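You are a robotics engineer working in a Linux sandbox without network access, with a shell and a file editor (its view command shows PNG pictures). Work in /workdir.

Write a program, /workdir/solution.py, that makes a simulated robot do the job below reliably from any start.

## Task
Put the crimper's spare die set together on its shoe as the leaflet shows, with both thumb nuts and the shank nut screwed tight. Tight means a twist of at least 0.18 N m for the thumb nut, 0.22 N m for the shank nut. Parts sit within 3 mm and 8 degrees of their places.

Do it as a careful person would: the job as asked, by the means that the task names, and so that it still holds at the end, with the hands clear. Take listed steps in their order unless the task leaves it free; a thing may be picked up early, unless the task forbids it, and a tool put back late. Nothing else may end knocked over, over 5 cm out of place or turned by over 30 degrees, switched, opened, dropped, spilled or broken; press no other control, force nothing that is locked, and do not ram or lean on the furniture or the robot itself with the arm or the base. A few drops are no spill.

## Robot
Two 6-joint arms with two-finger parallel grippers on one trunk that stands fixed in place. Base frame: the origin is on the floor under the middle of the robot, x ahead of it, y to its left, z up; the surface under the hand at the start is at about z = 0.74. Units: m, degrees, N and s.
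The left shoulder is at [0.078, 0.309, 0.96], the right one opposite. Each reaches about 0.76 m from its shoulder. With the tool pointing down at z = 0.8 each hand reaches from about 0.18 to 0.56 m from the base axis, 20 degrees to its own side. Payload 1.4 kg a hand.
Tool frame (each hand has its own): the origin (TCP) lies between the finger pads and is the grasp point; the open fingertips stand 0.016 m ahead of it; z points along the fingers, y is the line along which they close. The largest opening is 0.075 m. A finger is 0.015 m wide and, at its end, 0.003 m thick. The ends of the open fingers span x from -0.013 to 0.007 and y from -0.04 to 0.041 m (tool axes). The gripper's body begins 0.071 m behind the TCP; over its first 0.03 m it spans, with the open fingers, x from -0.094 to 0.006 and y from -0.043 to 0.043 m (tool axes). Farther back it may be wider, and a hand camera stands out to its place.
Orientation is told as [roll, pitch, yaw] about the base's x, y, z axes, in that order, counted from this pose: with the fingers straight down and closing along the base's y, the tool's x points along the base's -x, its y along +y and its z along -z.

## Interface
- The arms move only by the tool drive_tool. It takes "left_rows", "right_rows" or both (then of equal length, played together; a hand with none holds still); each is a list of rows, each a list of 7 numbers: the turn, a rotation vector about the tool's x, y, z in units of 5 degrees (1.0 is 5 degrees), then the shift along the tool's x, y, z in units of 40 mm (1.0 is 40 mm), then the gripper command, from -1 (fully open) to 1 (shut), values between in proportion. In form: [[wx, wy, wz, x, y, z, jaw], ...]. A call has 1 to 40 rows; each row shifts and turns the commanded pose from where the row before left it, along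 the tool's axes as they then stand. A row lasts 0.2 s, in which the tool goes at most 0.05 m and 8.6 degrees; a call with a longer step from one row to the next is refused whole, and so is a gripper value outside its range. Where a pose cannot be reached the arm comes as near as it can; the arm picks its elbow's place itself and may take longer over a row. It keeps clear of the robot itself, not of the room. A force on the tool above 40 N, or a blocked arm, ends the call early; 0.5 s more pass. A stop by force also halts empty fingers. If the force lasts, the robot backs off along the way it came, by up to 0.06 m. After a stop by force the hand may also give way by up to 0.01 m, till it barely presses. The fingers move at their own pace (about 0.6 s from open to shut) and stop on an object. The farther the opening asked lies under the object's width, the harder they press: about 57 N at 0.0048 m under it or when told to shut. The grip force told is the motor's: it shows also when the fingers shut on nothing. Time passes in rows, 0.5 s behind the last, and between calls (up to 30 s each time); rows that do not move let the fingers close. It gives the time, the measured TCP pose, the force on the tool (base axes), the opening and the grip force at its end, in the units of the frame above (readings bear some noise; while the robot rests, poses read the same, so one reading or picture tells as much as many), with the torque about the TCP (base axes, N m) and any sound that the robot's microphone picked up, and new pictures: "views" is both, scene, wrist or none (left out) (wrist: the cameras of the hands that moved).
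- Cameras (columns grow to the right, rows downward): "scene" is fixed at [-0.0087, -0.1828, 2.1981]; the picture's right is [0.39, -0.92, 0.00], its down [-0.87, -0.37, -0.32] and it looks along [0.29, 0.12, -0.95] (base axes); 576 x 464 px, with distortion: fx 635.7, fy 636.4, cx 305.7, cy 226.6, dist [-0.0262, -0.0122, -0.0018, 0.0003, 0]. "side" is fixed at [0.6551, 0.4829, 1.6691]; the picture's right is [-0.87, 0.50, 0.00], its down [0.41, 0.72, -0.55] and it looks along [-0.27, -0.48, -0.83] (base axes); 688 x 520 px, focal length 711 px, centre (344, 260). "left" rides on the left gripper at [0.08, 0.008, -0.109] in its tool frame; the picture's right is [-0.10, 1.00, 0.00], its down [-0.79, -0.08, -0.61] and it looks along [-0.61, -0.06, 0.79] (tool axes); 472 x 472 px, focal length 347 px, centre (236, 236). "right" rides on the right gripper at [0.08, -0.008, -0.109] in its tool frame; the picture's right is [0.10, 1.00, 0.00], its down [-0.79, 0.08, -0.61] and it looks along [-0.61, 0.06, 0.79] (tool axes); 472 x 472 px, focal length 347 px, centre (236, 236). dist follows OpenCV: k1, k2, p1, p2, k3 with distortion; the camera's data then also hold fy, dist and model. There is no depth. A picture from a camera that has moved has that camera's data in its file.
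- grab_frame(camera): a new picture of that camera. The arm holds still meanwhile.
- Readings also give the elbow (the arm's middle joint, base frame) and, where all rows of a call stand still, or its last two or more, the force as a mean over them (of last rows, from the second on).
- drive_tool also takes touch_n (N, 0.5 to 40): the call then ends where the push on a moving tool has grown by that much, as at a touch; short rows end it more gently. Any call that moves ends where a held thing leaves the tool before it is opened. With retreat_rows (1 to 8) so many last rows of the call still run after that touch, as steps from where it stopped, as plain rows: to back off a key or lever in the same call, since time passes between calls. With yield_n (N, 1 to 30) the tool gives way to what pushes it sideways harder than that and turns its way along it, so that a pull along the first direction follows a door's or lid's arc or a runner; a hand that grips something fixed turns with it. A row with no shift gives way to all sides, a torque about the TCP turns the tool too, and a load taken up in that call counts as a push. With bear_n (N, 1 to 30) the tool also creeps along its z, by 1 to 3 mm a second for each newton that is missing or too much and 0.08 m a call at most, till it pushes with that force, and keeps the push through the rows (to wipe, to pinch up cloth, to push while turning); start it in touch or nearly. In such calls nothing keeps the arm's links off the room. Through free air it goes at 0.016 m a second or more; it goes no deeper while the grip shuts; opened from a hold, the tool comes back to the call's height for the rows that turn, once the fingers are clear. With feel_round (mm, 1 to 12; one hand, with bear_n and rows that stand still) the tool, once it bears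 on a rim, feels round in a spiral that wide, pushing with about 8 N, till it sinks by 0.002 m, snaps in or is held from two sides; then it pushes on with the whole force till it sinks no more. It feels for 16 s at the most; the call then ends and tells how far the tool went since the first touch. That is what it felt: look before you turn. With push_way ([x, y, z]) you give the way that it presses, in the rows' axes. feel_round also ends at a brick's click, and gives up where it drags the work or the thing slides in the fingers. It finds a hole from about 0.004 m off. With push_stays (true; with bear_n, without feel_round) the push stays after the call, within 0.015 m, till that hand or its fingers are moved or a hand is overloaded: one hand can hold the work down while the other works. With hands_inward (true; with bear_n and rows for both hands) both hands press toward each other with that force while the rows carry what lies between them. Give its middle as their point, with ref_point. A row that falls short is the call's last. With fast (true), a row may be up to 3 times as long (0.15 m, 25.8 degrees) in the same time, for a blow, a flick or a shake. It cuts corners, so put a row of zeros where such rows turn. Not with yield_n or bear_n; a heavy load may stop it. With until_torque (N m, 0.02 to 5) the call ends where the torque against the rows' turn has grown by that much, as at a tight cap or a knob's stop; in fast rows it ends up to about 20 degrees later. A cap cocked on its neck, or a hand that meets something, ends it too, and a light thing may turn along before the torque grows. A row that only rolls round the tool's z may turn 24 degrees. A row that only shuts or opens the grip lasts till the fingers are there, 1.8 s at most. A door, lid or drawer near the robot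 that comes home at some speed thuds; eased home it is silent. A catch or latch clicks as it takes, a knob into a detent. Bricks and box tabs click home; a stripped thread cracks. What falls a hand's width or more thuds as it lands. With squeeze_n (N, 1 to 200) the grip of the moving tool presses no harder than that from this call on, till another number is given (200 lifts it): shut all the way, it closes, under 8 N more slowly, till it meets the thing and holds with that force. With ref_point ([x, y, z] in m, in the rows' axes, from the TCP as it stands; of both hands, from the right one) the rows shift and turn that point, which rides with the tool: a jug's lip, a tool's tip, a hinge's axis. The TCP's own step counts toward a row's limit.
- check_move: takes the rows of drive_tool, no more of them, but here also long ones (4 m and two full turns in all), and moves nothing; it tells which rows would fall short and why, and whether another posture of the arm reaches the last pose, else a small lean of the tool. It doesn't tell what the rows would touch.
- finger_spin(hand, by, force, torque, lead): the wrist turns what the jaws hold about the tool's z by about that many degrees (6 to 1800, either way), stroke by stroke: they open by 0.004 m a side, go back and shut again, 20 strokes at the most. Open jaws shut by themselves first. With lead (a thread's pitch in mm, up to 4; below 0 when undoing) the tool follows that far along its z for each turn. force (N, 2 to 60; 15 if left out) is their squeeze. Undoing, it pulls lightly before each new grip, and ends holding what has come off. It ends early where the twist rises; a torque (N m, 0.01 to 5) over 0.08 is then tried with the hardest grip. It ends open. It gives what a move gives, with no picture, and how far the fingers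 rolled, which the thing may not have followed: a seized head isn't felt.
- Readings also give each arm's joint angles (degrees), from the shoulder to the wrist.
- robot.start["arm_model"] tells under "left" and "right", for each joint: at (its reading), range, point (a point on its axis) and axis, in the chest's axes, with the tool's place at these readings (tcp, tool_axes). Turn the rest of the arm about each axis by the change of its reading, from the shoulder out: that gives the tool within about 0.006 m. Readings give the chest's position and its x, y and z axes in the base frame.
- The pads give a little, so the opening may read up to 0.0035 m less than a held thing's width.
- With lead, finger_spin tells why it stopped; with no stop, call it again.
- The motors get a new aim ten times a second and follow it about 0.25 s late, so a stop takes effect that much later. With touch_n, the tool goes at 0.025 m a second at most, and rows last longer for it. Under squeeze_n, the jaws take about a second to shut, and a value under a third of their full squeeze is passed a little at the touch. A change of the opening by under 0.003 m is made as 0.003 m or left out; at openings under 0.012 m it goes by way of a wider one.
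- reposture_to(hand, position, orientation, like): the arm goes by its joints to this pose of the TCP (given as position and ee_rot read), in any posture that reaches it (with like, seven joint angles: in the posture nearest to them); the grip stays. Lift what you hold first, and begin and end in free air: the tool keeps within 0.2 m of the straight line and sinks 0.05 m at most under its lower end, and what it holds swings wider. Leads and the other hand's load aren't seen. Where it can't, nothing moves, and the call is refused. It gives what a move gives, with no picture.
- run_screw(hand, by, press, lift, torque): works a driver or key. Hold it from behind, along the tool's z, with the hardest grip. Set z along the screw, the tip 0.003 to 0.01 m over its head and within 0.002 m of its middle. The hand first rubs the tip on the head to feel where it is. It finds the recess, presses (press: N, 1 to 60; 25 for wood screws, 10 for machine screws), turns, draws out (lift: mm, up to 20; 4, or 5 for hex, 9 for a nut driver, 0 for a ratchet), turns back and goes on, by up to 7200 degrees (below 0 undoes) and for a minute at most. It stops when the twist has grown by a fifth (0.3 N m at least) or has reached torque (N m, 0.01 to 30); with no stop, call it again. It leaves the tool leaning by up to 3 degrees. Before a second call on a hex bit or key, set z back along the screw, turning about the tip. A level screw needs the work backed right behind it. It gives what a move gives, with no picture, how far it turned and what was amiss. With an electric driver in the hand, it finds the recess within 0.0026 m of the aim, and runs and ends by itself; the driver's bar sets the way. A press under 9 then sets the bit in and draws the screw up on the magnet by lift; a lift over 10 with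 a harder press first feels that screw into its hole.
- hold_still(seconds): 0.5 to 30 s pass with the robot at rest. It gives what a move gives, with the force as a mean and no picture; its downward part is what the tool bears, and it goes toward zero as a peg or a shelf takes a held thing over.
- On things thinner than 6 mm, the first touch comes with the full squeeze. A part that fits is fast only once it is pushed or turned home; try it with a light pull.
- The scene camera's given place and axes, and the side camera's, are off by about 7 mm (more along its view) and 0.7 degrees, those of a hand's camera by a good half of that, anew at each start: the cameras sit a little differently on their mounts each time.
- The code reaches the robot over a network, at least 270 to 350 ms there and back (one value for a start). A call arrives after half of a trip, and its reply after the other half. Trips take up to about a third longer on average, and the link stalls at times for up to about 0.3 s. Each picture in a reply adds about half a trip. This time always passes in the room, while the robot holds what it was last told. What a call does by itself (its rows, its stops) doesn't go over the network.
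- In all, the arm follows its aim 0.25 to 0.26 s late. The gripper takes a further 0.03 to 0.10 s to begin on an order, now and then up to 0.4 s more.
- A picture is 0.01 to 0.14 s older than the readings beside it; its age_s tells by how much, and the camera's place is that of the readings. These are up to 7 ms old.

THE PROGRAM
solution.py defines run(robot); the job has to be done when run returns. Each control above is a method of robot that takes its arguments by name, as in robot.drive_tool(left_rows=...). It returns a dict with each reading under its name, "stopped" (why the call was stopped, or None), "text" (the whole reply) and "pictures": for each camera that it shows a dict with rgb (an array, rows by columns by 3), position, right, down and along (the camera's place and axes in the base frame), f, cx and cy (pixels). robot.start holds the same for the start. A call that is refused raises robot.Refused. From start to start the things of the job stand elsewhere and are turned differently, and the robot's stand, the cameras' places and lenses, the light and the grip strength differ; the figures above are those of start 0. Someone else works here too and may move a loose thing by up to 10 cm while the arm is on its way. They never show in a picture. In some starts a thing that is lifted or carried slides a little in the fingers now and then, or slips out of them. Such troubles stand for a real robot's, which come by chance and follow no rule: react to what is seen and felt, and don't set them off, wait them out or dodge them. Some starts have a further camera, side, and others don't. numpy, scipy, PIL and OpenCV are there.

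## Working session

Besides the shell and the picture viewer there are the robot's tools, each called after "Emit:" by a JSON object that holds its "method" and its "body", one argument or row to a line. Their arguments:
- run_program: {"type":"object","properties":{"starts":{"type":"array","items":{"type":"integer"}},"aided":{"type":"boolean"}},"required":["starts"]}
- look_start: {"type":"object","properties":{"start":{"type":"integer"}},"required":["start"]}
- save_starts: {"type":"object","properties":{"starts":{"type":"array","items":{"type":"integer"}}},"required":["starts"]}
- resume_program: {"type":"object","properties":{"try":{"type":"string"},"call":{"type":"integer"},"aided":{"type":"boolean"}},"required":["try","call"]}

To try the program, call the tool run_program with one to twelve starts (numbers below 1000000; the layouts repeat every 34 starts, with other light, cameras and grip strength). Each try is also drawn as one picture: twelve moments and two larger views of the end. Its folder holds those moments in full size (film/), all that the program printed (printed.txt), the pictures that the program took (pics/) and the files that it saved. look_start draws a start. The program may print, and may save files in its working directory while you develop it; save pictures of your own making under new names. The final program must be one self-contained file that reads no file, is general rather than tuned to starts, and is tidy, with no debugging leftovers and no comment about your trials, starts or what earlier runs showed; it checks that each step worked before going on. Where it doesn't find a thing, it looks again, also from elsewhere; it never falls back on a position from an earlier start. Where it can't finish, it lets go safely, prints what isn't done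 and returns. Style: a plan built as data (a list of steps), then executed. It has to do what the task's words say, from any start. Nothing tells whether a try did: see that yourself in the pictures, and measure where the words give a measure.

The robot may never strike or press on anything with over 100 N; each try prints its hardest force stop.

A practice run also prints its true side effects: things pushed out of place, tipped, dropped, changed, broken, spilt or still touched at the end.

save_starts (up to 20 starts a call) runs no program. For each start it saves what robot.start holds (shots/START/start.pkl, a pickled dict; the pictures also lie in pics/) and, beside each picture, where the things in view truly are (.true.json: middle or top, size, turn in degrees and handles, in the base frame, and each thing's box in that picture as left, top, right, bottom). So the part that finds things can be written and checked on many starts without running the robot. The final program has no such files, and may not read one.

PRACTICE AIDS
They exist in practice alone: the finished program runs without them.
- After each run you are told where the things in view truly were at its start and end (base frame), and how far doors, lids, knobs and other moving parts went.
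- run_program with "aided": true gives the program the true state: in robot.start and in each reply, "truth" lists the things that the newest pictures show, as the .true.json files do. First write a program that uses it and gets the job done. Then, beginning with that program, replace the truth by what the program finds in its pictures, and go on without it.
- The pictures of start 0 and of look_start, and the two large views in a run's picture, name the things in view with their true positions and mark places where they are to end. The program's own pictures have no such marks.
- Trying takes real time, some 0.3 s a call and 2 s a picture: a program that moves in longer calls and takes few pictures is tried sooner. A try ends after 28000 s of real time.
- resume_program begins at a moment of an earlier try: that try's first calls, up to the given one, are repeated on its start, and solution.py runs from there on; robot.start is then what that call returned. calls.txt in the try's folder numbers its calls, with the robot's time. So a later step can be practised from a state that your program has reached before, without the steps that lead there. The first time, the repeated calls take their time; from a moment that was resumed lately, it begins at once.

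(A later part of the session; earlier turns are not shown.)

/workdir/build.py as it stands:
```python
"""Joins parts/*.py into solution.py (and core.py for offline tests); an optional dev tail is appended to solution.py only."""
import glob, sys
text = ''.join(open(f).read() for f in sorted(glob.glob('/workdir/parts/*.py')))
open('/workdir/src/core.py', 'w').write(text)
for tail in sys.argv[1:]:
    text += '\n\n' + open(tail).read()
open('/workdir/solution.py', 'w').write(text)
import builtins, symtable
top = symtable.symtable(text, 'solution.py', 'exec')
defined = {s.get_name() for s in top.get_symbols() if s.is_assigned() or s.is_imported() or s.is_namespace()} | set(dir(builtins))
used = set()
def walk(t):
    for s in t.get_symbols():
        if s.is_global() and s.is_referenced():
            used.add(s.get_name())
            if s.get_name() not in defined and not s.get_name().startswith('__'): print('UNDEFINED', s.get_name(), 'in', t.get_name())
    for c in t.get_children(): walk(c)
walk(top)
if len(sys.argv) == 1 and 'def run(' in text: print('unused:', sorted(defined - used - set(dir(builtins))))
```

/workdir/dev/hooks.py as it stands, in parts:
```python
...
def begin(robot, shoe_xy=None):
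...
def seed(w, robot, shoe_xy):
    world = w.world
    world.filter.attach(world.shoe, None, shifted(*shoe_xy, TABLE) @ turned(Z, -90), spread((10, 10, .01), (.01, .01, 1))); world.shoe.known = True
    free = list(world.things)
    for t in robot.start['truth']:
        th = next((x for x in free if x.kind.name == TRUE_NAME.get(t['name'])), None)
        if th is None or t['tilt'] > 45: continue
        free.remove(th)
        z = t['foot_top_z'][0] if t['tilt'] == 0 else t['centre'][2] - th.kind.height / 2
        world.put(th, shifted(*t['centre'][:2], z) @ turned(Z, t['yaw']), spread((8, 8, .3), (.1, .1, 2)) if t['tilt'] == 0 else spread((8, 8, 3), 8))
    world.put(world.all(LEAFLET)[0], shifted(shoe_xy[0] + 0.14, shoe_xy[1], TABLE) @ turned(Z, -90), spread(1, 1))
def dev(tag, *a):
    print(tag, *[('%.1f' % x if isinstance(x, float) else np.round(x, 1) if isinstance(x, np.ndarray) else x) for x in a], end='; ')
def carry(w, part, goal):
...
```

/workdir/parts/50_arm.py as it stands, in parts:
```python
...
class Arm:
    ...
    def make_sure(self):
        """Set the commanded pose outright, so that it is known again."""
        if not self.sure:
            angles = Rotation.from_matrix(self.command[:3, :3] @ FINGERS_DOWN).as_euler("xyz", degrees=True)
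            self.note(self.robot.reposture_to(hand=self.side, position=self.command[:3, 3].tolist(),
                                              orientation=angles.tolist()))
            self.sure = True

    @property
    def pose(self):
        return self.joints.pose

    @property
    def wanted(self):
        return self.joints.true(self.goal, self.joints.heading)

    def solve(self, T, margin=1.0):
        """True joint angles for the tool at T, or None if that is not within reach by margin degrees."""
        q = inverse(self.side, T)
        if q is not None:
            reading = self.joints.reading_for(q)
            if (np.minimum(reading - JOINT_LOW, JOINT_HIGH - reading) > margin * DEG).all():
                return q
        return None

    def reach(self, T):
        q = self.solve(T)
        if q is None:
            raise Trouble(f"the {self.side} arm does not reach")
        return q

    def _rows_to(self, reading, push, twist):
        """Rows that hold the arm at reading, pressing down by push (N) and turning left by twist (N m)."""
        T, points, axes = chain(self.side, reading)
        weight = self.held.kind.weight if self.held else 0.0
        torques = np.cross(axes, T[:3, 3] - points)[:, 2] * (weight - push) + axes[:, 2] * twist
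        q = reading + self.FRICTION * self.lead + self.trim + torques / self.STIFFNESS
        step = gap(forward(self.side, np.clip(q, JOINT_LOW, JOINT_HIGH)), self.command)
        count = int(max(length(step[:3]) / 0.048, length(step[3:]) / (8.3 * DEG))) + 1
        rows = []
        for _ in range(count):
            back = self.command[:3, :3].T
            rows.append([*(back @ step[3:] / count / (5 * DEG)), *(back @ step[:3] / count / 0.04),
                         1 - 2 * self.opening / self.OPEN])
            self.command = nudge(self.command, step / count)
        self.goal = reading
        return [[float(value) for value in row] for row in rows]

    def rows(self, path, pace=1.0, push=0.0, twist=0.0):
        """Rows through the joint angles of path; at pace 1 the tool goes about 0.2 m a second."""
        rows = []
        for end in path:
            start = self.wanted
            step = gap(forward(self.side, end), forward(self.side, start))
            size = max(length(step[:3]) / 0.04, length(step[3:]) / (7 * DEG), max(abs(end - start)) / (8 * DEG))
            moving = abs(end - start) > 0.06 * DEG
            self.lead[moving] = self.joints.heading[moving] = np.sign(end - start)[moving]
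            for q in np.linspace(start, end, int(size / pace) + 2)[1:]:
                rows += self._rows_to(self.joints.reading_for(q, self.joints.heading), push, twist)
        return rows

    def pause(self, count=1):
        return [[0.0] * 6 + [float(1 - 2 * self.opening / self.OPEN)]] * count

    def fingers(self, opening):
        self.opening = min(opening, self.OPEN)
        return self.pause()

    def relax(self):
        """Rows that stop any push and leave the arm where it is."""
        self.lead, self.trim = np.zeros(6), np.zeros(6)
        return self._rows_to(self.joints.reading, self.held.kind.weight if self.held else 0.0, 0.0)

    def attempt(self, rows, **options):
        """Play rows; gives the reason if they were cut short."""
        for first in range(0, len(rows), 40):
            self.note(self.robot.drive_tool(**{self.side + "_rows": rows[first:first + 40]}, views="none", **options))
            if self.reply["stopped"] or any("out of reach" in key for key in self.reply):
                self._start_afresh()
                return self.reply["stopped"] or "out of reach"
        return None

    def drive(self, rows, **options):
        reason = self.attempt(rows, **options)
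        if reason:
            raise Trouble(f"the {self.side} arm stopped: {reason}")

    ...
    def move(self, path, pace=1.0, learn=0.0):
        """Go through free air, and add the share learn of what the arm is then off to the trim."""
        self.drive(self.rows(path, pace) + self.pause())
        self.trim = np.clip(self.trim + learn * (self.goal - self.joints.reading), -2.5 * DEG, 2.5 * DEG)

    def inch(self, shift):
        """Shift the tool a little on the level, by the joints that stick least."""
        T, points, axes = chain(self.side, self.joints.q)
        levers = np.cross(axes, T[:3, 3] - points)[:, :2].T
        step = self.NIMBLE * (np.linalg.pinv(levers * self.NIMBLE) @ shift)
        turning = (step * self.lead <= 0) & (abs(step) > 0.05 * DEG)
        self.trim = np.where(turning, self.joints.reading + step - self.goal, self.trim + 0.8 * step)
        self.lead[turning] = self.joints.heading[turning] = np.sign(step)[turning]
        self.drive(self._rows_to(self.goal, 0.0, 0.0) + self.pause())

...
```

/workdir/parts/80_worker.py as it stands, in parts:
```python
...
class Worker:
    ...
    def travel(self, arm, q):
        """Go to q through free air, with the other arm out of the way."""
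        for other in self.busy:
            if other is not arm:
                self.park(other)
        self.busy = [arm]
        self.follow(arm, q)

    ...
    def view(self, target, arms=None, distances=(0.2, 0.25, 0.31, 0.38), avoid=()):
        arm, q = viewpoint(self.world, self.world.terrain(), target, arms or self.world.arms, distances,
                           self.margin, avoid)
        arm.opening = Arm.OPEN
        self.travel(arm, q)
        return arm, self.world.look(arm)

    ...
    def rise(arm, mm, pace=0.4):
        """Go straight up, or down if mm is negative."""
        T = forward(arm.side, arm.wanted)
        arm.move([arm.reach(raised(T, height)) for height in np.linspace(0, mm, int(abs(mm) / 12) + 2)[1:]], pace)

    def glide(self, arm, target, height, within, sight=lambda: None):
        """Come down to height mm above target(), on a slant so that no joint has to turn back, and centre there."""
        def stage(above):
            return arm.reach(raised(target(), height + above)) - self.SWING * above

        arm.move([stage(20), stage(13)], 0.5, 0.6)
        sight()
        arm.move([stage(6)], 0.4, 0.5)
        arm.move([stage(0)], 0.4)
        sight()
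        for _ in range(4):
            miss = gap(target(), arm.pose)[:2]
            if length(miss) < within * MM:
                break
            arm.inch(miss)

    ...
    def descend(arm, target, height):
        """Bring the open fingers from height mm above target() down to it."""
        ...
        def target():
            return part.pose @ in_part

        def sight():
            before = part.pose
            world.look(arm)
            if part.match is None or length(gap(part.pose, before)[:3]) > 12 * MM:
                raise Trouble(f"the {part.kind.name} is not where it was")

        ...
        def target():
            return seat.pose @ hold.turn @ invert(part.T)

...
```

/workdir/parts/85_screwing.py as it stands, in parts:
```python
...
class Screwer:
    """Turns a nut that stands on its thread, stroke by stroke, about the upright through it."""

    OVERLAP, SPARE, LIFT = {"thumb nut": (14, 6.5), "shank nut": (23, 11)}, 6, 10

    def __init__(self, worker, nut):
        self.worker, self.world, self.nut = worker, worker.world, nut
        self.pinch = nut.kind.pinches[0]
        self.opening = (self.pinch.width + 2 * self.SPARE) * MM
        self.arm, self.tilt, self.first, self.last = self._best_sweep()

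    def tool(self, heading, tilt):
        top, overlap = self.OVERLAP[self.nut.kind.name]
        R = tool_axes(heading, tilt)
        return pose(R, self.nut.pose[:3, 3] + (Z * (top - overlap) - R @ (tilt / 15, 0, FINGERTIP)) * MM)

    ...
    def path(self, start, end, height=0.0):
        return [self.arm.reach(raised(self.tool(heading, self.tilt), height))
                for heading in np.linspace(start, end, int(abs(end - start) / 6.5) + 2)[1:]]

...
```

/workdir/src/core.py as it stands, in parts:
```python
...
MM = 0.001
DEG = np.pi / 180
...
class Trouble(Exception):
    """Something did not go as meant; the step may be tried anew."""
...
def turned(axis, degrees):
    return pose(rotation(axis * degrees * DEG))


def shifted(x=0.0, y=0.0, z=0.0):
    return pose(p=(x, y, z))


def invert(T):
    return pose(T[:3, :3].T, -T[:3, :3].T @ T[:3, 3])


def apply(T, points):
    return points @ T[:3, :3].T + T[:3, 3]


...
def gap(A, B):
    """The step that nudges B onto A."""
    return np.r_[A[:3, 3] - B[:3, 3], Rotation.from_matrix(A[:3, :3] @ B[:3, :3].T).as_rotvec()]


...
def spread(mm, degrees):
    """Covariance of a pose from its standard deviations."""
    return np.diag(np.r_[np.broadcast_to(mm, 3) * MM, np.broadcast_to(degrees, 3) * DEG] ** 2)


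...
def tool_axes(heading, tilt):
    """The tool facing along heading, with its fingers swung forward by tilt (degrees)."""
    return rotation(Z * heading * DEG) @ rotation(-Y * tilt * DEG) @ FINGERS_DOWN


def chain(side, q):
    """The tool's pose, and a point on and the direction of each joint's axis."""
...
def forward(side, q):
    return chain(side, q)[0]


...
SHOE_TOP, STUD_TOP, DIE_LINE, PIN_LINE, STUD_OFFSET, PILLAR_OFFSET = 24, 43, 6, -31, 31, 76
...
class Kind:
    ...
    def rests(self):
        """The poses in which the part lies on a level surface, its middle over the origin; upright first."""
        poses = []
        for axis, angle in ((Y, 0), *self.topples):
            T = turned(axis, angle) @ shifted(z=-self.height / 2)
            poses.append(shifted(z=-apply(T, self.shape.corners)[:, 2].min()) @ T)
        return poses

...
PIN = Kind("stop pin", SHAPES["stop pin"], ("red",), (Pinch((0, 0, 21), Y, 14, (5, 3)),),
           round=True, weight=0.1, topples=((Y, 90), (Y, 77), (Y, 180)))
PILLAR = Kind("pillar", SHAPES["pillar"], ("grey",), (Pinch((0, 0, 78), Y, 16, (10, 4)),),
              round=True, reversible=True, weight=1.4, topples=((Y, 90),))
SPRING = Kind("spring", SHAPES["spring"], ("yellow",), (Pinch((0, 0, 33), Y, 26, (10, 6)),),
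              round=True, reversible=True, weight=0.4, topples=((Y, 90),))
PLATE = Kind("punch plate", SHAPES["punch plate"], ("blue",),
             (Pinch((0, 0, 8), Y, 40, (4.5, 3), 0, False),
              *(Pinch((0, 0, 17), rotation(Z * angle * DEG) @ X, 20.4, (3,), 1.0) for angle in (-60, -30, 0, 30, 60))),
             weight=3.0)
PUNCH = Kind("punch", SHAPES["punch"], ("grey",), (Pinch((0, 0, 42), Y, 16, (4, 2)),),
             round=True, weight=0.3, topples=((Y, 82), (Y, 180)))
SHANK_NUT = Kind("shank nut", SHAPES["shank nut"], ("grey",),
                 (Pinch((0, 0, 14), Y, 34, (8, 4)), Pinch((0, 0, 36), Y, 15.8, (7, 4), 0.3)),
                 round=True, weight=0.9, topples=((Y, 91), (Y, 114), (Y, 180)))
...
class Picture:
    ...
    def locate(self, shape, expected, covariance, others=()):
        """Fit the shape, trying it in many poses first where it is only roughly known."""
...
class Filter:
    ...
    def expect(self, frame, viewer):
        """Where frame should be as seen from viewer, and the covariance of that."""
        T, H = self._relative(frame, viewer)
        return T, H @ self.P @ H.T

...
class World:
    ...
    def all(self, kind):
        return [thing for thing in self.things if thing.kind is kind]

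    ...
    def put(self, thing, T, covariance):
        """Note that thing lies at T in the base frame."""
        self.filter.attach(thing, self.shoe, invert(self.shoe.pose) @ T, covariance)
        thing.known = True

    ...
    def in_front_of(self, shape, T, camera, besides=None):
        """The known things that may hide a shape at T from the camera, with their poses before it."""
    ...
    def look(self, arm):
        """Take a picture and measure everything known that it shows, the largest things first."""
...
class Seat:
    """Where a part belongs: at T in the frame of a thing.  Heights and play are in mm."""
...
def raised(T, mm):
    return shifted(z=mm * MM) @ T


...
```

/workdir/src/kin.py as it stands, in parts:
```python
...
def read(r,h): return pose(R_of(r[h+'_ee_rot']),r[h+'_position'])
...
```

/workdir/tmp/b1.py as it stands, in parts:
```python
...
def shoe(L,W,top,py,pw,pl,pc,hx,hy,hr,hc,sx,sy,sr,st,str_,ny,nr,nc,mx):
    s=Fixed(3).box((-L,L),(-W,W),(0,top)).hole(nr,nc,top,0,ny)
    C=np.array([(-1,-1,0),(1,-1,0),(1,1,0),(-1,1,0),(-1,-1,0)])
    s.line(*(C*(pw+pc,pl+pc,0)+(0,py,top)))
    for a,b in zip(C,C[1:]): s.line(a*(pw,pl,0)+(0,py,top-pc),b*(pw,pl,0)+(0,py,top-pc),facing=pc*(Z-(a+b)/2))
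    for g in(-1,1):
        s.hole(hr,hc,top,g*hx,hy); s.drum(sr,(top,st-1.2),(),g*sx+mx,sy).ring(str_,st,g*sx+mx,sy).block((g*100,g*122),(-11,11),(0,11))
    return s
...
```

```bash
cd /workdir && python - <<'E'
import re
p='parts/85_screwing.py'
s=open(p).read()
s=s[:s.index('    @property\n    def heading')]+'''    @property
    def heading(self):
        across = self.arm.pose[:3, 1]
        return np.arctan2(-across[0], across[1]) / DEG

    @property
    def twist(self):
        """How hard the nut holds back, by the torque on the wrist's last joint."""
        along = self.arm.pose[:3, 2]
        return self.arm.reply[self.arm.side + "_wrist_torque"] @ along / along[2]

    def come_down(self, look):
        """Bring the open fingers down round the nut, at the first heading."""
        arm = self.arm
        arm.move([arm.reach(raised(self.target(), height)) for height in (12, 7)], 0.5, 0.6)
        if look:
            self.sight()
        self.worker.descend(arm, self.target, 7)
        dev('take', gap(arm.pose, self.target())[:3] / MM)

    def grip(self):
        return self.arm.relax() + self.arm.pause() + self.arm.fingers(0.0) + self.arm.pause(2)

    def stroke(self):
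        """Grip and turn; tells whether the nut held back."""
        arm = self.arm
        stopped = arm.attempt(self.grip() + arm.rows(self.path(self.first, self.last), 1.0, 1.0) + arm.pause(),
                              squeeze_n=30, until_torque=0.25)
        dev('end', self.heading, arm.width / MM, gap(arm.pose, self.tool(self.heading, self.tilt))[:3] / MM, self.twist * 100)
        return stopped

    def wring(self, torque):
        """Grip hard and turn by small steps; tells whether the nut held back with that torque."""
        arm = self.arm
        arm.drive(self.grip(), squeeze_n=200)
        start, strong = forward(arm.side, arm.wanted), 0
        about = shifted(*self.nut.pose[:3, 3])
        for angle in np.arange(3, min(self.first - self.last, 75), 3):
            arm.drive(arm.rows([arm.reach(about @ turned(Z, -angle) @ invert(about) @ start)], 1.0, 1.0) + arm.pause(2))
            dev('w', self.heading, self.twist * 100)
            strong = strong + 1 if self.twist > torque else 0
            if strong == 2:
                return arm.width / MM > self.pinch.width - 4.5
        return False

    def go_back(self):
        arm, heading = self.arm, self.heading
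        rows = arm.relax() + arm.pause() + arm.fingers(self.opening) + arm.pause()
        arm.drive(rows + arm.rows(self.path(heading, heading, 14)) + arm.rows(self.path(heading, self.first, 17)))

    def tighten(self, seat, torque):
        arm, sweep = self.arm, self.first - self.last
        arm.opening = self.opening
        self.worker.travel(arm, arm.reach(raised(self.target(), 27)))
        held_back = False
        for count in range(int(14 * 360 / sweep)):
            self.come_down(held_back or count % 2 == 0)
            dev('\\nz', gap(self.nut.pose, seat.pose)[2] / MM)
            tight = held_back and self.wring(torque)
            held_back = not held_back and self.stroke()
            self.go_back()
            if tight:
                return self.worker.rise(arm, 15)
        raise Trouble(f"the {self.nut.kind.name} does not come tight")
'''
open(p,'w').write(s)

p='parts/50_arm.py'
s=open(p).read()
s=s.replace('''    def inch(self, shift):
        """Shift the tool a little on the level, by the joints that stick least."""
        T, points, axes = chain(self.side, self.joints.q)
        levers = np.cross(axes, T[:3, 3] - points)[:, :2].T''','''    @property
    def tip(self):
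        """The point that is steered, in the tool's frame: the foot of what is held, or else the TCP."""
        return self.held.T[:3, 3] if self.held else np.zeros(3)

    def inch(self, shift):
        """Shift the tip a little on the level, by the joints that stick least."""
        T, points, axes = chain(self.side, self.joints.q)
        levers = np.cross(axes, apply(T, self.tip) - points)[:, :2].T''')
open(p,'w').write(s)
p='parts/80_worker.py'
s=open(p).read()
s=s.replace("miss = gap(target(), arm.pose)[:2]","miss = (apply(target(), arm.tip) - apply(arm.pose, arm.tip))[:2]")
open(p,'w').write(s)
E
cat > dev/exp5.py <<'E'
def find_lying(w, robot, th, name):
    world = w.world
    t = next(t for t in robot.start['truth'] if t['name'] == name)
    arm, pic = w.view(np.array(t['centre']))
    best = []
    for rest in th.kind.rests[1:3]:
        for yaw in range(0, 360, 30):
            T = shifted(*t['centre'][:2], t['foot_top_z'][0]) @ turned(Z, yaw) @ rest
            world.put(th, T, spread((6, 6, 1), (1, 1, 12)))
            E, C = world.filter.expect(th, arm.camera)
            m = pic.locate(th.shape, E, C, world.in_front_of(th.shape, E, arm.camera, th))
            best.append((m.support * m.count ** .5, m.support, arm.camera.pose @ m.T))
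    best.sort(key=lambda b: -b[0]); print('lying', [round(b[1], 2) for b in best[:6]], best[0][2][:3, 2])
    world.put(th, best[0][2], spread((2, 2, 1), 3)); world.look(arm)
def touch(w, arm):
    world = w.world
    T = pose(tool_axes(0, 0), apply(world.shoe.pose, np.array([55, -25, 24 + 16]) * MM))
    if arm.solve(T, 3) is None: return
    arm.opening = 0.012; w.travel(arm, arm.reach(raised(T, 25))); world.look(arm); w.rise(arm, -17); world.look(arm)
    for k in range(7):
        w.rise(arm, -2.5); dev('touch', 16 + gap(arm.pose, pose(T[:3, :3], apply(world.shoe.pose, np.array([55, -25, 24 + 16]) * MM)))[2] / MM)
    arm.drive(arm.relax()); w.rise(arm, 40)
def run(robot):
    robot, w, world = begin(robot); shoe = world.shoe
    def seat(x, y, z, **k): return Seat(shoe, shifted(x * MM, y * MM, z * MM), **k)
    find_lying(w, robot, world.all(SHANK_NUT)[0], 'shank nut')
    touch(w, world.arms[1])
    carry(w, world.all(PIN)[0], seat(0, PIN_LINE, 11, entry=13, sunk=4, play=0.7))
    for s, p in zip((-1, 1), world.all(PILLAR)): carry(w, p, seat(s * 76, DIE_LINE, 4, entry=20, sunk=4, play=1))
    for s, p in zip((-1, 1), world.all(SPRING)): carry(w, p, seat(s * 76, DIE_LINE, 24, entry=73, sunk=20, drops=(0, 10), play=1))
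    plate = world.all(PLATE)[0]
    carry(w, plate, seat(0, DIE_LINE, 69, entry=28, sunk=6, play=1))
    carry(w, world.all(PUNCH)[0], Seat(plate, shifted(z=-17 * MM), entry=37, sunk=5, play=1))
    nut = world.all(SHANK_NUT)[0]; goal = Seat(plate, shifted(z=12 * MM), entry=18, sunk=9, drops=(6,), play=1)
    carry(w, nut, goal)
    s = Screwer(w, nut); print('\nsweep', robot.n, s.arm.side, s.tilt, s.first, s.last)
    s.tighten(goal, 0.8)
    w.view(nut.pose[:3, 3]); w.view(nut.pose[:3, 3], avoid=[s.arm.pose])
E
python build.py dev/hooks.py dev/exp5.py; grep -A22 '"shank nut"' shots/0/pics/*scene.true.json | tr -d ' \n' | cut -c1-500
```

```text
{"time_s":0.0,"things":[{"name":"dieblock","centre":[0.33,-0.025,0.751],"size":[0.04,0.036,0.023],"yaw":-141.0,"tilt":0,"foot_top_z":[0.74,0.763],"box":[298,271,317,291]},{"name":"dieclamp","centre":[0.293,-0.155,0.745],"size":[0.036,0.028,0.01],"yaw":105.0,"tilt":0,"foot_top_z":[0.74,0.75],"box":[344,310,361,325]},{"name":"guidepillar","centre":[0.374,0.202,0.794],"size":[0.016,0.016,0.093],"yaw":-85.0,"tilt":0,"foot_top_z":[0.748,0.841],"box":[222,212,232,228]},{"name":"diespring","centre":[0.
```

Emit:
{"method": "run_program", "body": {
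  "starts": [0],
  "aided": true
}}

```text
start 0: the program crashed; ended at 557 s after 310 calls; force stops 0; side effects: ds shank on the floor; picture: runs/017_start0/film.png
truly, at the start (base frame, m): die block middle [0.33, -0.025, 0.751], turned -141.0 degrees; die clamp middle [0.293, -0.155, 0.745], turned 105.0 degrees; guide pillar middle [0.374, 0.202, 0.794], turned -85.0 degrees; die spring middle [0.651, 0.165, 0.762], turned 100.0 degrees; die clamp middle [0.252, -0.231, 0.745], turned -107.0 degrees; guide pillar middle [0.381, 0.112, 0.794], turned -85.0 degrees; die spring middle [0.455, 0.068, 0.762], turned 119.0 degrees; strip stop pin middle [0.434, 0.267, 0.753], turned 73.0 degrees; punch plate middle [0.528, -0.388, 0.763], turned 100.0 degrees; curling punch middle [0.255, -0.007, 0.763], turned -169.0 degrees; thumb nut middle [0.351, -0.1, 0.747], turned -93.0 degrees; thumb nut middle [0.386, -0.542, 0.747], turned 0.0 degrees; shank nut middle [0.254, -0.439, 0.757], turned -132.0 degrees; die parts board middle [0.372, -0.345, 0.744], turned -90.0 degrees; pin holder middle [0.338, 0.154, 0.754], turned -85.0 degrees; plate rest middle [0.529, -0.329, 0.747], turned -86.0 degrees
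truly, at the end (base frame, m): die block middle [0.33, -0.025, 0.751], turned -141.0 degrees; die clamp middle [0.293, -0.155, 0.745], turned 105.0 degrees; guide pillar middle [0.437, -0.004, 0.79], turned -124.0 degrees; die spring middle [0.437, -0.004, 0.786], turned 166.0 degrees; die clamp middle [0.252, -0.231, 0.745], turned -107.0 degrees; guide pillar middle [0.437, -0.155, 0.79], turned -123.0 degrees; die spring middle [0.437, -0.156, 0.786], turned 74.0 degrees; strip stop pin middle [0.4, -0.08, 0.764], turned -75.0 degrees; punch plate middle [0.437, -0.079, 0.819], turned -90.0 degrees; curling punch middle [0.436, -0.079, 0.815], turned 165.0 degrees; thumb nut middle [0.351, -0.1, 0.747], turned -93.0 degrees; thumb nut middle [0.386, -0.542, 0.747], turned 0.0 degrees; shank nut middle [0.771, 0.353, 0.017], turned 173.0 degrees; die parts board middle [0.372, -0.345, 0.744], turned -90.0 degrees; pin holder middle [0.338, 0.154, 0.754], turned -85.0 degrees; plate rest middle [0.529, -0.329, 0.747], turned -86.0 degrees
] sag -4.6; over [-0.2 -0.4 76.5  0.3  0.2  0.1]; in 0 65.5; in 0 54.0; in 0 46.2; in 0 38.1; in 0 30.4; in 0 21.2; in 0 12.6; in 0 3.3; in 0 0.4; placed 179 [ 2.2 -1.1 -1.1 -2.   0.5  0.3]; after 0.7 [ 0.1  0.1  0.5  0.4 -0.1 -0. ]; 
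spring call 184 right direct tilt 20 drop 0 held 24.8 [ 3.5 -0.3 -0.1  0.9  0.6 -0.4] sag -5.7; over [-0.   0.2 75.  -0.6 -0.1  0.1]; in 0 66.2; in 0 57.4; in 0 47.6; in 0 39.0; in 0 30.8; in 0 22.9; in 0 14.8; in 0 6.4; in 0 -0.7; placed 216 [-0.6 -1.4  0.6 -0.1 -0.3 -0.2]; after 0.8 [ 0.1 -0.2 -0.5  0.  -0.4  0.2]; 
punch plate call 221 right direct tilt 0 drop 0 held 40.0 [-1.9 -0.   1.1  0.3 -0.4  0.3] sag -3.0; over [-0.5 -0.2 30.9  0.4  0.3 -0.5]; in 0 23.9; in 0 17.1; in 0 11.4; in 0 3.9; in 0 -0.7; placed 245 [-0.5  1.2 -0.1  0.1  0.  -0.3]; after 0.8 [-0.4  0.7 -0.3  0.1  0.  -0.3]; 
punch call 250 right direct tilt 10 drop 0 held 14.1 [ 1.2  0.2  0.3 -0.2  0.9 -0. ] sag -2.0; over [-0.1  0.9 42.1 -0.  -0.1 -0. ]; in 0 32.7; in 0 23.3; in 0 14.3; in 0 5.9; in 0 -0.6; placed 274 [-0.3  0.1  0.3 -0.  -0.4 -0.1]; after 0.7 [-0.1  0.  -0.2 -0.2 -0.5 -0. ]; 
shank nut call 279 right via tilt -9 drop 0 held 33.7 [ 0.  -0.  -0.3 -0.1 -2.2  0.1] sag -1.6; TROUBLE the shank nut has slipped

shank nut call 302 left direct tilt -40 drop 6    !! call 305 drive_tool None {'left hand out of reach, approached as far as the arm can': "row 1 (row 1: the arm would meet the robot's body; short by 0.003 m and 1.0 degrees)", 'heard': 'thud, thud, thud, thud'}
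TROUBLE the left arm stopped: out of reach
Traceback (most recent call last):
  File "solution.py", line 1663, in run
    carry(w, nut, goal)
    ~~~~~^^^^^^^^^^^^^^
  File "solution.py", line 1607, in carry
    w.view(part.pose[:3, 3] + Z * part.kind.height / 2)
    ~~~~~~^^^^^^^^^^^^^^^^^^^^^^^^^^^^^^^^^^^^^^^^^^^^^
  File "solution.py", line 1285, in view
    arm, q = viewpoint(self.world, self.world.terrain(), target, arms or self.world.arms, distances,
             ~~~~~~~~~^^^^^^^^^^^^^^^^^^^^^^^^^^^^^^^^^^^^^^^^^^^^^^^^^^^^^^^^^^^^^^^^^^^^^^^^^^^^^^
  File "solution.py", line 1251, in viewpoint
    raise Trouble("no place to look from")
<run_path>.Trouble: no place to look from
```

```bash
cd /workdir && head -c 2500 runs/017_start0/printed.txt; ls runs/017_start0 | tr '\n' ' ' | cut -c1-900; sed -n 278,312p runs/017_start0/calls.txt | cut -c1-150; cat tmp/mont.py tmp/z.py
```

```text
lying [np.float64(0.68), np.float64(0.67), np.float64(0.56), np.float64(0.51), np.float64(0.45), np.float64(0.39)] [-0.67 -0.74 -0.03]
touch 21.1; touch 18.2; touch 15.5; touch 15.3; touch 15.3; touch 15.2; touch 15.1; 
stop pin call 31 left direct tilt 10 drop 0 held 12.2 [ 3.4  0.   0.8  0.2 -3.5 -0.1] sag -2.7; TROUBLE the left arm does not reach

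stop pin call 49 left direct tilt 10 drop 0 held 12.2 [ 0.8 -0.2  0.3  0.6 -3.9  0.1] sag -1.7; TROUBLE the left arm does not reach

stop pin call 67 left direct tilt -0 drop 0 held 12.2 [-0.1 -0.1 -0.9  0.7 -0.5 -0.2] sag -2.9; over [-0.2  0.4 14.6  0.2 -0.3 -0.1]; in 0 8.1; in 0 0.9; placed 91 [-0.   0.4  1.1  0.2 -0.6 -0.1]; after 0.8 [-0.2  0.2  0.5 -0.2 -0.2 -0. ]; 
pillar call 96 left direct tilt 10 drop 0 held 15.2 [-0.5  0.4 -0.1 -0.2 -0.5  0.1] sag -2.3; over [-0.3  0.2 19.2  0.3  0.2 -0.3]; in 0 9.6; in 0 -0.8; placed 117 [ 0.8 -0.2 -0.7  0.1  0.1 -0.2]; after 0.9 [ 0.1  0.2 -0.7 -0.1 -0.2 -0. ]; 
pillar call 122 right direct tilt 20 drop 0 held 15.2 [ 0.9 -0.2  0.6  0.1 -0.4 -0.3] sag -4.8; over [ 0.7 -0.3 23.5 -0.1  0.3 -0.4]; in 0 14.1; in 0 5.7; in 0 -1.5; placed 144 [-0.6  0.  -1.  -0.1  0.3 -0.2]; after 0.8 [-0.1  0.  -0.6  0.  -0.4  0. ]; 
spring call 150 left direct tilt 50 drop 0 held 25.5 [-4.1  0.1 -2.  -0.4 -0.8  0.7] sag -4.6; over [-0.2 -0.4 76.5  0.3  0.2  0.1]; in 0 65.5; in 0 54.0; in 0 46.2; in 0 38.1; in 0 30.4; in 0 21.2; in 0 12.6; in 0 3.3; in 0 0.4; placed 179 [ 2.2 -1.1 -1.1 -2.   0.5  0.3]; after 0.7 [ 0.1  0.1  0.5  0.4 -0.1 -0. ]; 
spring call 184 right direct tilt 20 drop 0 held 24.8 [ 3.5 -0.3 -0.1  0.9  0.6 -0.4] sag -5.7; over [-0.   0.2 75.  -0.6 -0.1  0.1]; in 0 66.2; in 0 57.4; in 0 47.6; in 0 39.0; in 0 30.8; in 0 22.9; in 0 14.8; in 0 6.4; in 0 -0.7; placed 216 [-0.6 -1.4  0.6 -0.1 -0.3 -0.2]; after 0.8 [ 0.1 -0.2 -0.5  0.  -0.4  0.2]; 
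punch plate call 221 right direct tilt 0 drop 0 held 40.0 [-1.9 -0.   1.1  0.3 -0.4  0.3] sag -3.0; over [-0.5 -0.2 30.9  0.4  0.3 -0.5]; in 0 23.9; in 0 17.1; in 0 11.4; in 0 3.9; in 0 -0.7; placed 245 [-0.5  1.2 -0.1  0.1  0.  -0.3]; after 0.8 [-0.4  0.7 -0.3  0.1  0.  -0.3]; 
punch call 250 right direct tilt 10 drop 0 held 14.1 [ 1.2  0.2  0.3 -0.2  0.9 -0. ] sag -2.0; over [-0.1  0.9 42.1 -0.  -0.1 -0. ]; in 0 32.7; in 0 23.3; in 0 14.3; in 0 5.9; in 0 -0.6; placed 274 [-0.3  0.1  0.3 -0.  -0.4 -0.1]; after 0.7 [-0.1  0.  -0.2 -0.2 -0.5 -0. ]; 
shank nut call 279 right via tilt -9 drop 0 held 33.7 [ 0.  -0.  -0.3 -0.1 -2.2  0.1]calls.txt film film.png log.pkl ov_0005.jpg ov_0007.jpg ov_0010.jpg ov_0012.jpg ov_0014.jpg ov_0015.jpg ov_0017.jpg ov_0019.jpg ov_0031.jpg ov_0034.jpg ov_0037.jpg ov_0044.jpg ov_0047.jpg ov_0049.jpg ov_0052.jpg ov_0055.jpg ov_0062.jpg ov_0065.jpg ov_0067.jpg ov_0070.jpg ov_0073.jpg ov_0079.jpg ov_0082.jpg ov_0085.jpg ov_0091.jpg ov_0094.jpg ov_0096.jpg ov_0099.jpg ov_0102.jpg ov_0107.jpg ov_0110.jpg ov_0113.jpg ov_0117.jpg ov_0120.jpg ov_0122.jpg ov_0126.jpg ov_0129.jpg ov_0134.jpg ov_0137.jpg ov_0140.jpg ov_0144.jpg ov_0147.jpg ov_0150.jpg ov_0153.jpg ov_0156.jpg ov_0162.jpg ov_0165.jpg ov_0168.jpg ov_0178.jpg ov_0179.jpg ov_0182.jpg ov_0184.jpg ov_0188.jpg ov_0191.jpg ov_0197.jpg ov_0200.jpg ov_0203.jpg ov_0216.jpg ov_0219.jpg ov_0221.jpg ov_0224.jpg ov_0227.jpg ov_0231.jpg ov_0234.jpg ov_0235.jpg ov_0238.jpg ov_0245.jpg ov_0248.jpg ov_0250.jpg ov_0253.jpg ov_0256.jpg ov_0262.jpg ov_0
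278 462.2 s drive_tool
279 462.5 s grab_frame
280 481.3 s drive_tool
281 482.7 s drive_tool
282 483.0 s grab_frame
283 484.7 s drive_tool
284 485.9 s drive_tool
285 486.2 s grab_frame
286 488.2 s drive_tool
287 489.4 s drive_tool
288 491.4 s drive_tool
289 493.2 s drive_tool
290 493.5 s grab_frame
291 498.7 s drive_tool
292 500.1 s drive_tool
293 500.4 s grab_frame
294 502.0 s drive_tool
295 503.2 s drive_tool
296 503.5 s grab_frame
297 504.1 s grab_frame
298 506.3 s drive_tool
299 511.6 s drive_tool
300 511.9 s grab_frame
301 514.3 s drive_tool
302 514.6 s grab_frame
303 533.6 s drive_tool
304 540.8 s drive_tool
305 541.8 s drive_tool
306 543.4 s drive_tool
307 544.5 s reposture_to
308 552.0 s drive_tool
309 556.1 s drive_tool
310 556.4 s grab_frame
import sys
from PIL import Image, ImageDraw
def mont(files,out,cols=4,scale=1.0,rot=0,crop=None):
    ims=[Image.open(f).convert('RGB') for f in files]
    if crop: ims=[i.crop(crop) for i in ims]
    ims=[i.rotate(rot,expand=True).resize((int(i.width*scale),int(i.height*scale)),Image.LANCZOS) for i in ims]
    w=max(i.width for i in ims);h=max(i.height for i in ims)
    W=Image.new('RGB',(w*min(cols,len(ims)),h*((len(ims)+cols-1)//cols)))
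    for k,i in enumerate(ims):
        ImageDraw.Draw(i).text((3,3),files[k].split('/')[-1],fill=(255,255,0))
        W.paste(i,((k%cols)*w,(k//cols)*h))
    W.save(out)
if __name__=='__main__':
    import argparse
    a=argparse.ArgumentParser(); a.add_argument('files',nargs='+'); a.add_argument('-o',default='/workdir/tmp/m.png'); a.add_argument('-c',type=int,default=4); a.add_argument('-s',type=float,default=1); a.add_argument('-r',type=int,default=0); a.add_argument('--crop',type=int,nargs=4)
    a=a.parse_args(); mont(a.files,a.o,a.c,a.s,a.r,a.crop)
import sys,cv2,numpy as np
# z.py out zoom file:cx,cy,half ...
out=sys.argv[1]; zoom=float(sys.argv[2]); tiles=[]
for a in sys.argv[3:]:
    f,b=a.split(':'); cx,cy,h=map(int,b.split(','))
    im=cv2.imread(f)
    if 'scene' not in f and 'side' not in f and 'ov_' not in f and 'film' not in f: im=im[::-1,::-1]
    im=cv2.getRectSubPix(np.ascontiguousarray(im),(2*h,2*h),(cx-.5,cy-.5)); im=(255*(im/255.)**.6).astype('u1')
    tiles.append(cv2.resize(im,None,fx=zoom,fy=zoom,interpolation=cv2.INTER_CUBIC))
n=min(len(tiles),3); H=max(t.shape[0] for t in tiles)
W=np.zeros((H*((len(tiles)+n-1)//n),H*n,3),'u1')
for i,t in enumerate(tiles): W[i//n*H:i//n*H+t.shape[0],i%n*H:i%n*H+t.shape[1]]=t
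cv2.imwrite(out,W)
```

View /workdir/runs/017_start0/film.png

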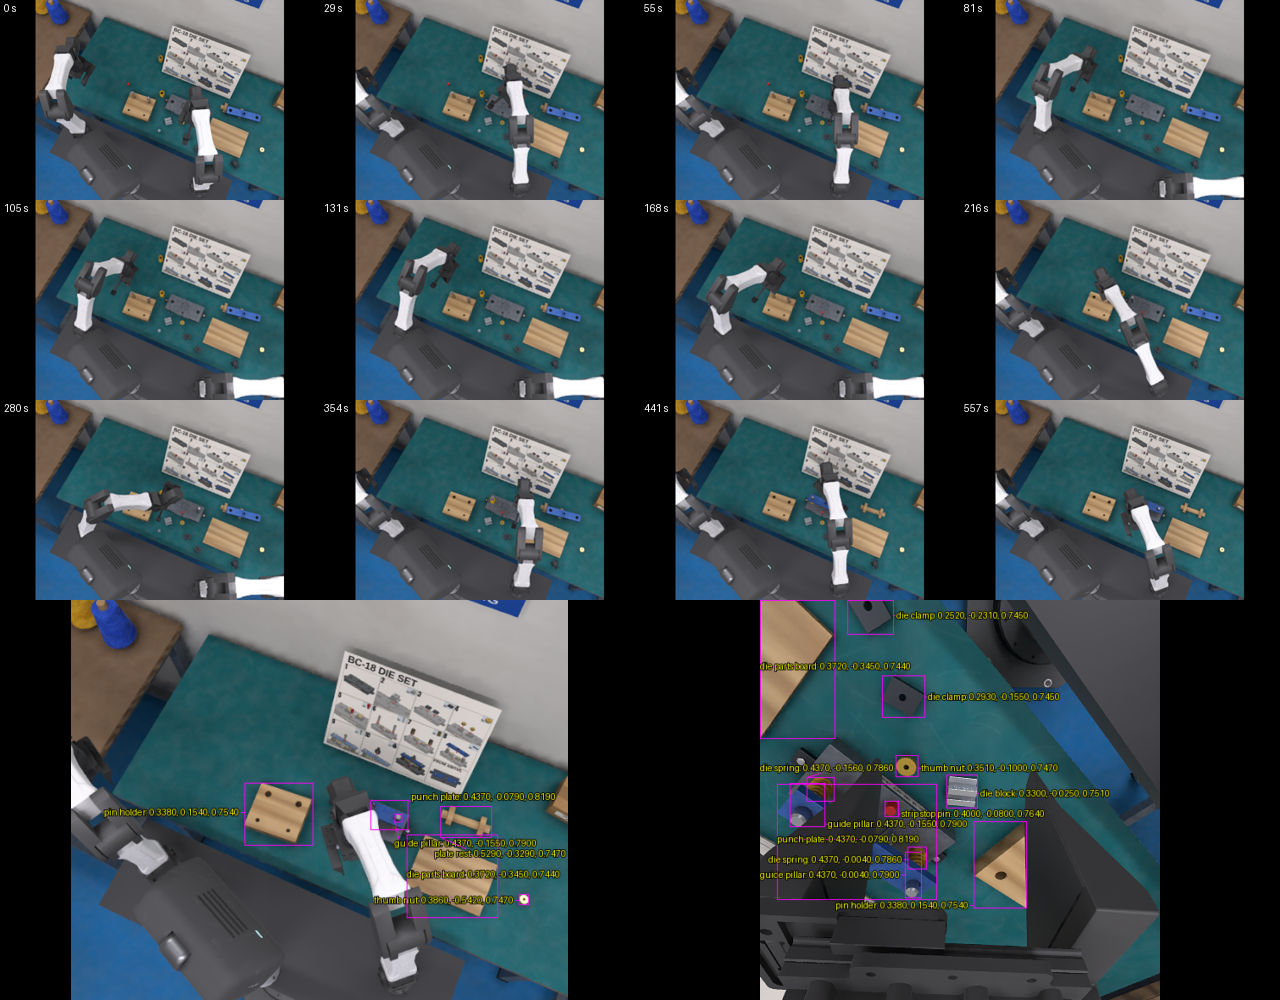

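```bash
cd /workdir && python tmp/mont.py runs/017_start0/ov_0{285,290,293,296,297,300}.jpg -c 3 -s 0.55 -o tmp/m.png
```

```text
(no output)
```

View /workdir/tmp/m.png

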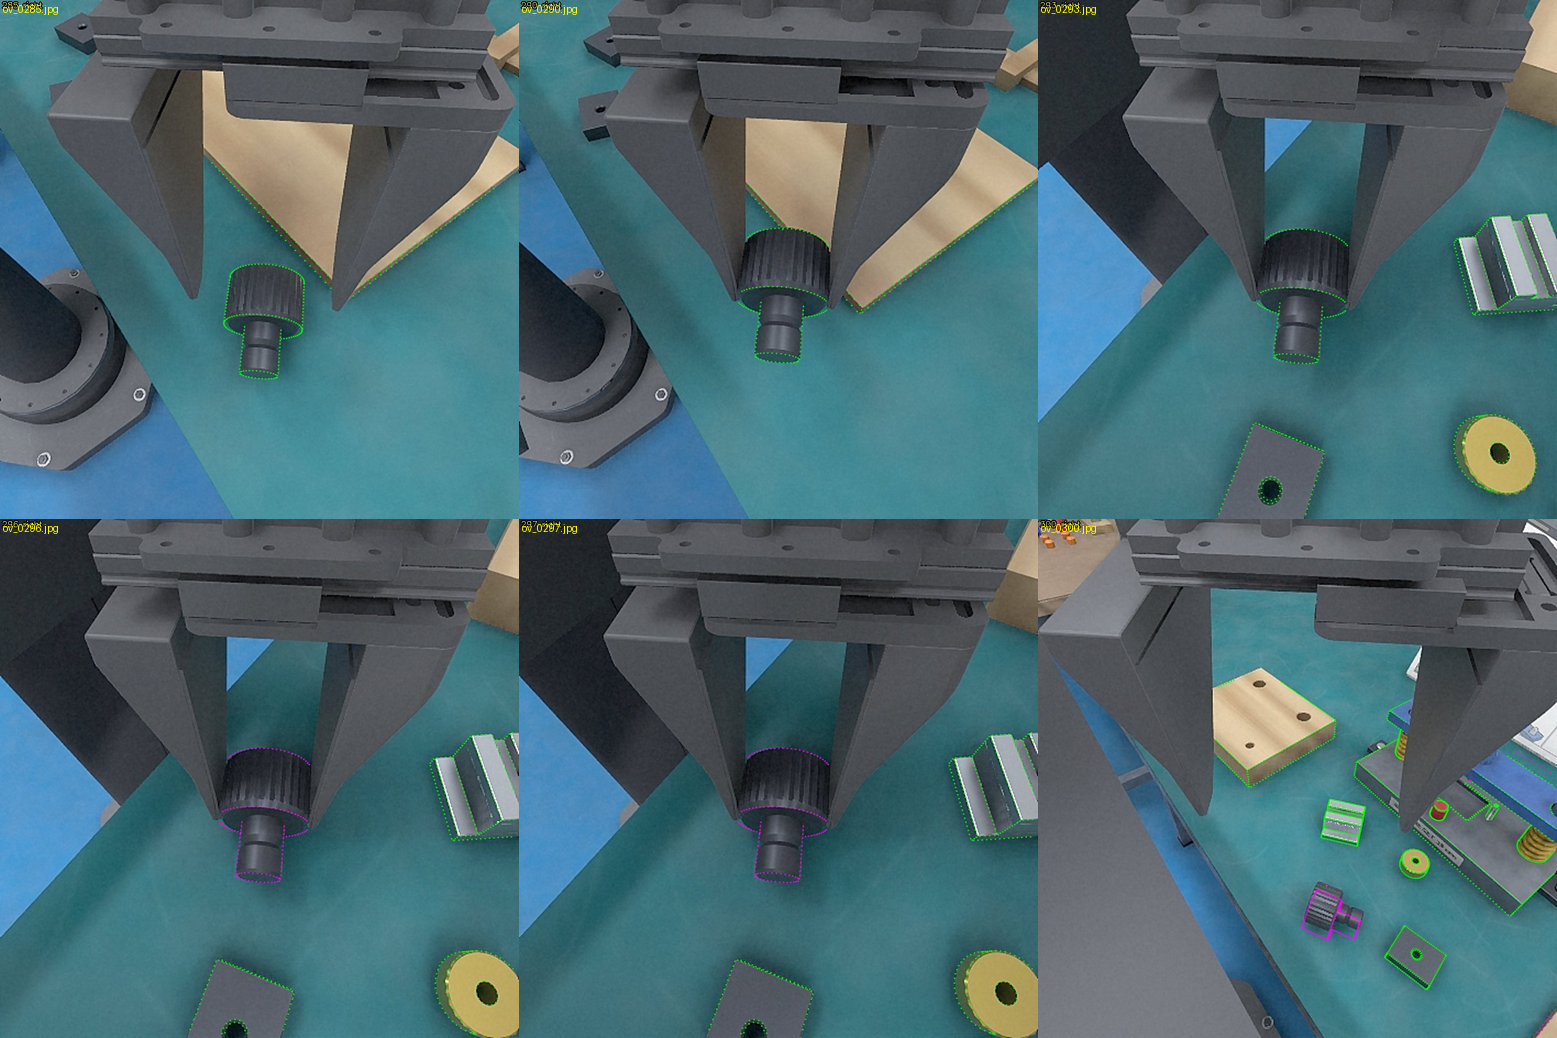

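```bash
cd /workdir && cat src/bundle.py src/runs.py tmp/b2.py; cat src/show.py | head -40
```

```text
"""bundle(build, params, views): build(**params)->list of (Shape, T-in-frame); views = list of (picture, T, others)."""
from runs import *
COUNTS={}; KEY=[0]
def bundle(build,params,free,views,rounds=6,prior=2.0,verbose=True):
    KEY[0]+=1; params=dict(params); Ts=[v[1] for v in views]; p0=dict(params)
    for it in range(rounds):
        blur=2 if it<2 else 1
        base=build(**params); alt=[build(**{**params,k:params[k]+0.02}) for k in free]
        A=np.eye(len(free))/prior**2; b=np.array([(p0[k]-params[k])/prior**2 for k in free]); keep=[]; sup=[]
        for (pic,_,others),T in zip(views,Ts):
            eye=invert(T)[:3,3]
            def raw(sh):
                keep=sh.samples.copy(); sh.samples[:,7:]=0; sh.hides=lambda e,p,g:np.zeros(len(p),bool); o=sh.outline(eye); del sh.hides; sh.samples=keep; o[:len(keep)]=keep; return o
            o=raw(base); ok=~base.hides(eye,o[:,:3]+o[:,7:]*MM,-0.12*MM)&(((eye-o[:,:3])*o[:,7:]).sum(1)>=0)&pic._traced(o,T)[3]
            for other,U in others:
                back=invert(U); ok&=~other.hides(back[:3,3],apply(back@T,o[:,:3]),0.5*MM)
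            if ok.sum()<15: keep.append(None); continue
            pts,pix,nor,_=pic._traced(o[ok],T); off,trust=pic._nearest_edges(pix,nor,blur)
            sc=nor*pic.focal; push=np.c_[sc,-(sc*pts[:,:2]).sum(1)/pts[:,2]]/pts[:,2:]
            J=np.c_[push,np.cross(pts-T[:3,3],push)]
            K=[]
            for a in alt:
                oa=raw(a); assert len(oa)==len(o),'count changed'
                K.append((((oa[ok,:3]-o[ok,:3])@T[:3,:3].T)*push).sum(1)/0.02)
            K=np.array(K).T; w=trust/(1+(off/(.6*blur))**2)**2/.7**2
            Hjj=J.T@(J*w[:,None])+np.linalg.inv(spread(1.5,0.5)); Hjk=J.T@(K*w[:,None]); gj=J.T@(w*off)
            A+=K.T@(K*w[:,None])-Hjk.T@np.linalg.solve(Hjj,Hjk); b+=K.T@(w*off)-Hjk.T@np.linalg.solve(Hjj,gj)
            keep.append((Hjj,Hjk,gj)); sup.append(np.mean(trust*np.exp(-.5*(off/.7)**2)))
        d=np.linalg.solve(A,b)
        for k,x in zip(free,d): params[k]+=x
        for i,kp in enumerate(keep):
            if kp: Ts[i]=nudge(Ts[i],np.linalg.solve(kp[0],kp[2]-kp[1]@d))
    sd=np.sqrt(np.diag(np.linalg.inv(A)))
    if verbose: print('support %.3f'%np.mean(sup),len(sup),' '.join('%s=%.2f(%.2f)'%(k,params[k],s) for k,s in zip(free,sd)))
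    return params,Ts
class Fixed(Shape):
    """Shape whose sample counts do not depend on its dimensions (for derivatives)."""
    def line(self,*c,facing=0.):
        for a,b in zip(np.array(c[:-1],float),np.array(c[1:],float)):
            n=COUNTS.setdefault((KEY[0],len(self.edges)),max(2,round(length(b-a)/self.spacing))); self._edge(a+np.outer((np.arange(n)+.5)/n,b-a),(b-a)/length(b-a),facing)
        return self
    def ring(self,r,z,x=0,y=0,sunk=0):
        a=np.linspace(0,2*np.pi,28,endpoint=False); o=np.c_[np.cos(a),np.sin(a),0*a]
        return self._edge(r*o+(x,y,z-sunk),np.cross(Z,o),sunk*Z-abs(sunk)*o)
    def drum(self,r,zs,rims=(),x=0,y=0):
        for z in rims: self.ring(r,z,x,y)
        self.flanks.append((np.array([x,y])*MM,r*MM,np.linspace(zs[0]+.5,zs[1]-.5,12)*MM)); return self.rod(r,zs,x,y)
def views_of(S,name,index=0,lo=0,hi=1e9,maxd=0.3):
    V=[]
    for n,s in S.items():
        if not lo<=n<=hi: continue
        back=invert(s['camera']); me=[t for t in s['things'] if t[0]==name][index]
        if me[3] is None or length((back@me[2])[:3,3])>maxd: continue
        V.append((picture(s),back@me[2],[(SHAPES[t[0]],back@t[2]) for t in s['things'] if t is not me and t[1] and length((t[2]-me[2])[:3,3])<.2]))
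    return V
import glob, json, pickle, sys, cv2, numpy as np
sys.path.insert(0,'/workdir/src')
from core import *
def load(run):
    d=glob.glob('/workdir/runs/%s*'%run)[0]
    snaps=pickle.load(open(d+'/snaps.pkl','rb'))
    files=sorted([f for f in glob.glob(d+'/pics/*.png') if not f.split('/')[-1].startswith('000_')],key=lambda f:int(f.split('/')[-1].split('_')[0]))
    out={}
    for s,f in zip(snaps,files):
        s['file']=f; out[s['n']]=s
    return out
def picture(s):
    j=json.load(open(s['file'][:-4]+'.json')); j['rgb']=cv2.imread(s['file'])[...,::-1].copy()
    p=Picture(j)
    if s['side'] in('left','right'): p.free=~p.silhouette(fingers_shape(s['width']),invert(s['mount']),2)
    return p
def log(run):
    f=open(glob.glob('/workdir/runs/%s*'%run)[0]+'/log.pkl','rb'); out=[]
    while True:
        try: out.append(pickle.load(f))
        except EOFError: return out
import sys; sys.path.insert(0,'/workdir/src')
from bundle import *
S=load('007'); V=views_of(S,'clamp',0,hi=85,maxd=0.2)+views_of(S,'clamp',1,hi=121,maxd=0.2)
def clamp(L,W,H,r,c,x): return Fixed(1.5).box((-L,L),(-W,W),(0,H)).hole(r,c,H,x)
P=dict(L=18,W=14,H=10,r=3.4,c=.6,x=0)
p,Ts=bundle(clamp,P,['L','H','r','c','x'],V,8)
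V=views_of(S,'die block',hi=56,maxd=0.2)
def block(W,L,f,b,H,g,gz):
    half=[(W,0),(W,f),(b,f),(b,H),(g,H),(g,gz)]; prof=half+[(-x,z) for x,z in half[::-1]]
    s=Fixed(1.8).block((-W,W),(-L,L),(0,f)).block((-b,b),(-L,L),(0,gz))
    for sg in(-1,1): s.loop([(x,sg*L,z) for x,z in prof]).block((sg*g,sg*b),(-L,L),(0,H))
    for x,z in prof: s.line((x,-L,z),(x,L,z))
    return s
P=dict(W=20,L=18,f=5.3,b=12,H=23,g=3.7,gz=18)
p,Ts=bundle(block,P,['L','f','b','H','g','gz'],V,8)
import cv2, numpy as np
def draw(pic,items,zoom=2,box=None,flip=True,text=None,gamma=0.7):
    im=cv2.resize(pic.rgb,None,fx=zoom,fy=zoom,interpolation=cv2.INTER_CUBIC); im=(255*(im/255.)**gamma).astype('u1'); U=[]
    for it in items:
        sh,T=it[:2]; col=it[2] if len(it)>2 else (255,0,255)
        o=pic.visible(sh,T,it[3] if len(it)>3 else ())
        if not len(o): continue
        uv=pic._traced(o,T)[1]; U.append(uv)
        for p in uv: cv2.circle(im,tuple(np.round(((p+.5)*zoom-.5)*8).astype(int).tolist()),6,col,-1,cv2.LINE_AA,3)
    if box:
        c=((U[0].min(0)+U[0].max(0))/2*zoom) if len(U) else np.array([236,236])*zoom
        im=cv2.getRectSubPix(im,(box,box),tuple((np.round(c)+.5).tolist()))
    im=np.ascontiguousarray(im[::-1,::-1] if flip else im)
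    if text: cv2.putText(im,text,(3,14),0,0.5,(0,0,0),3); cv2.putText(im,text,(3,14),0,0.5,(255,255,0),1)
    return im
def sheet(tiles,path,cols):
    h=max(t.shape[0] for t in tiles); w=max(t.shape[1] for t in tiles); W=np.zeros((h*((len(tiles)+cols-1)//cols),w*min(cols,len(tiles)),3),'u1')
    for i,t in enumerate(tiles): W[i//cols*h:i//cols*h+t.shape[0],i%cols*w:i%cols*w+t.shape[1]]=t
    cv2.imwrite(path,W[...,::-1])
```

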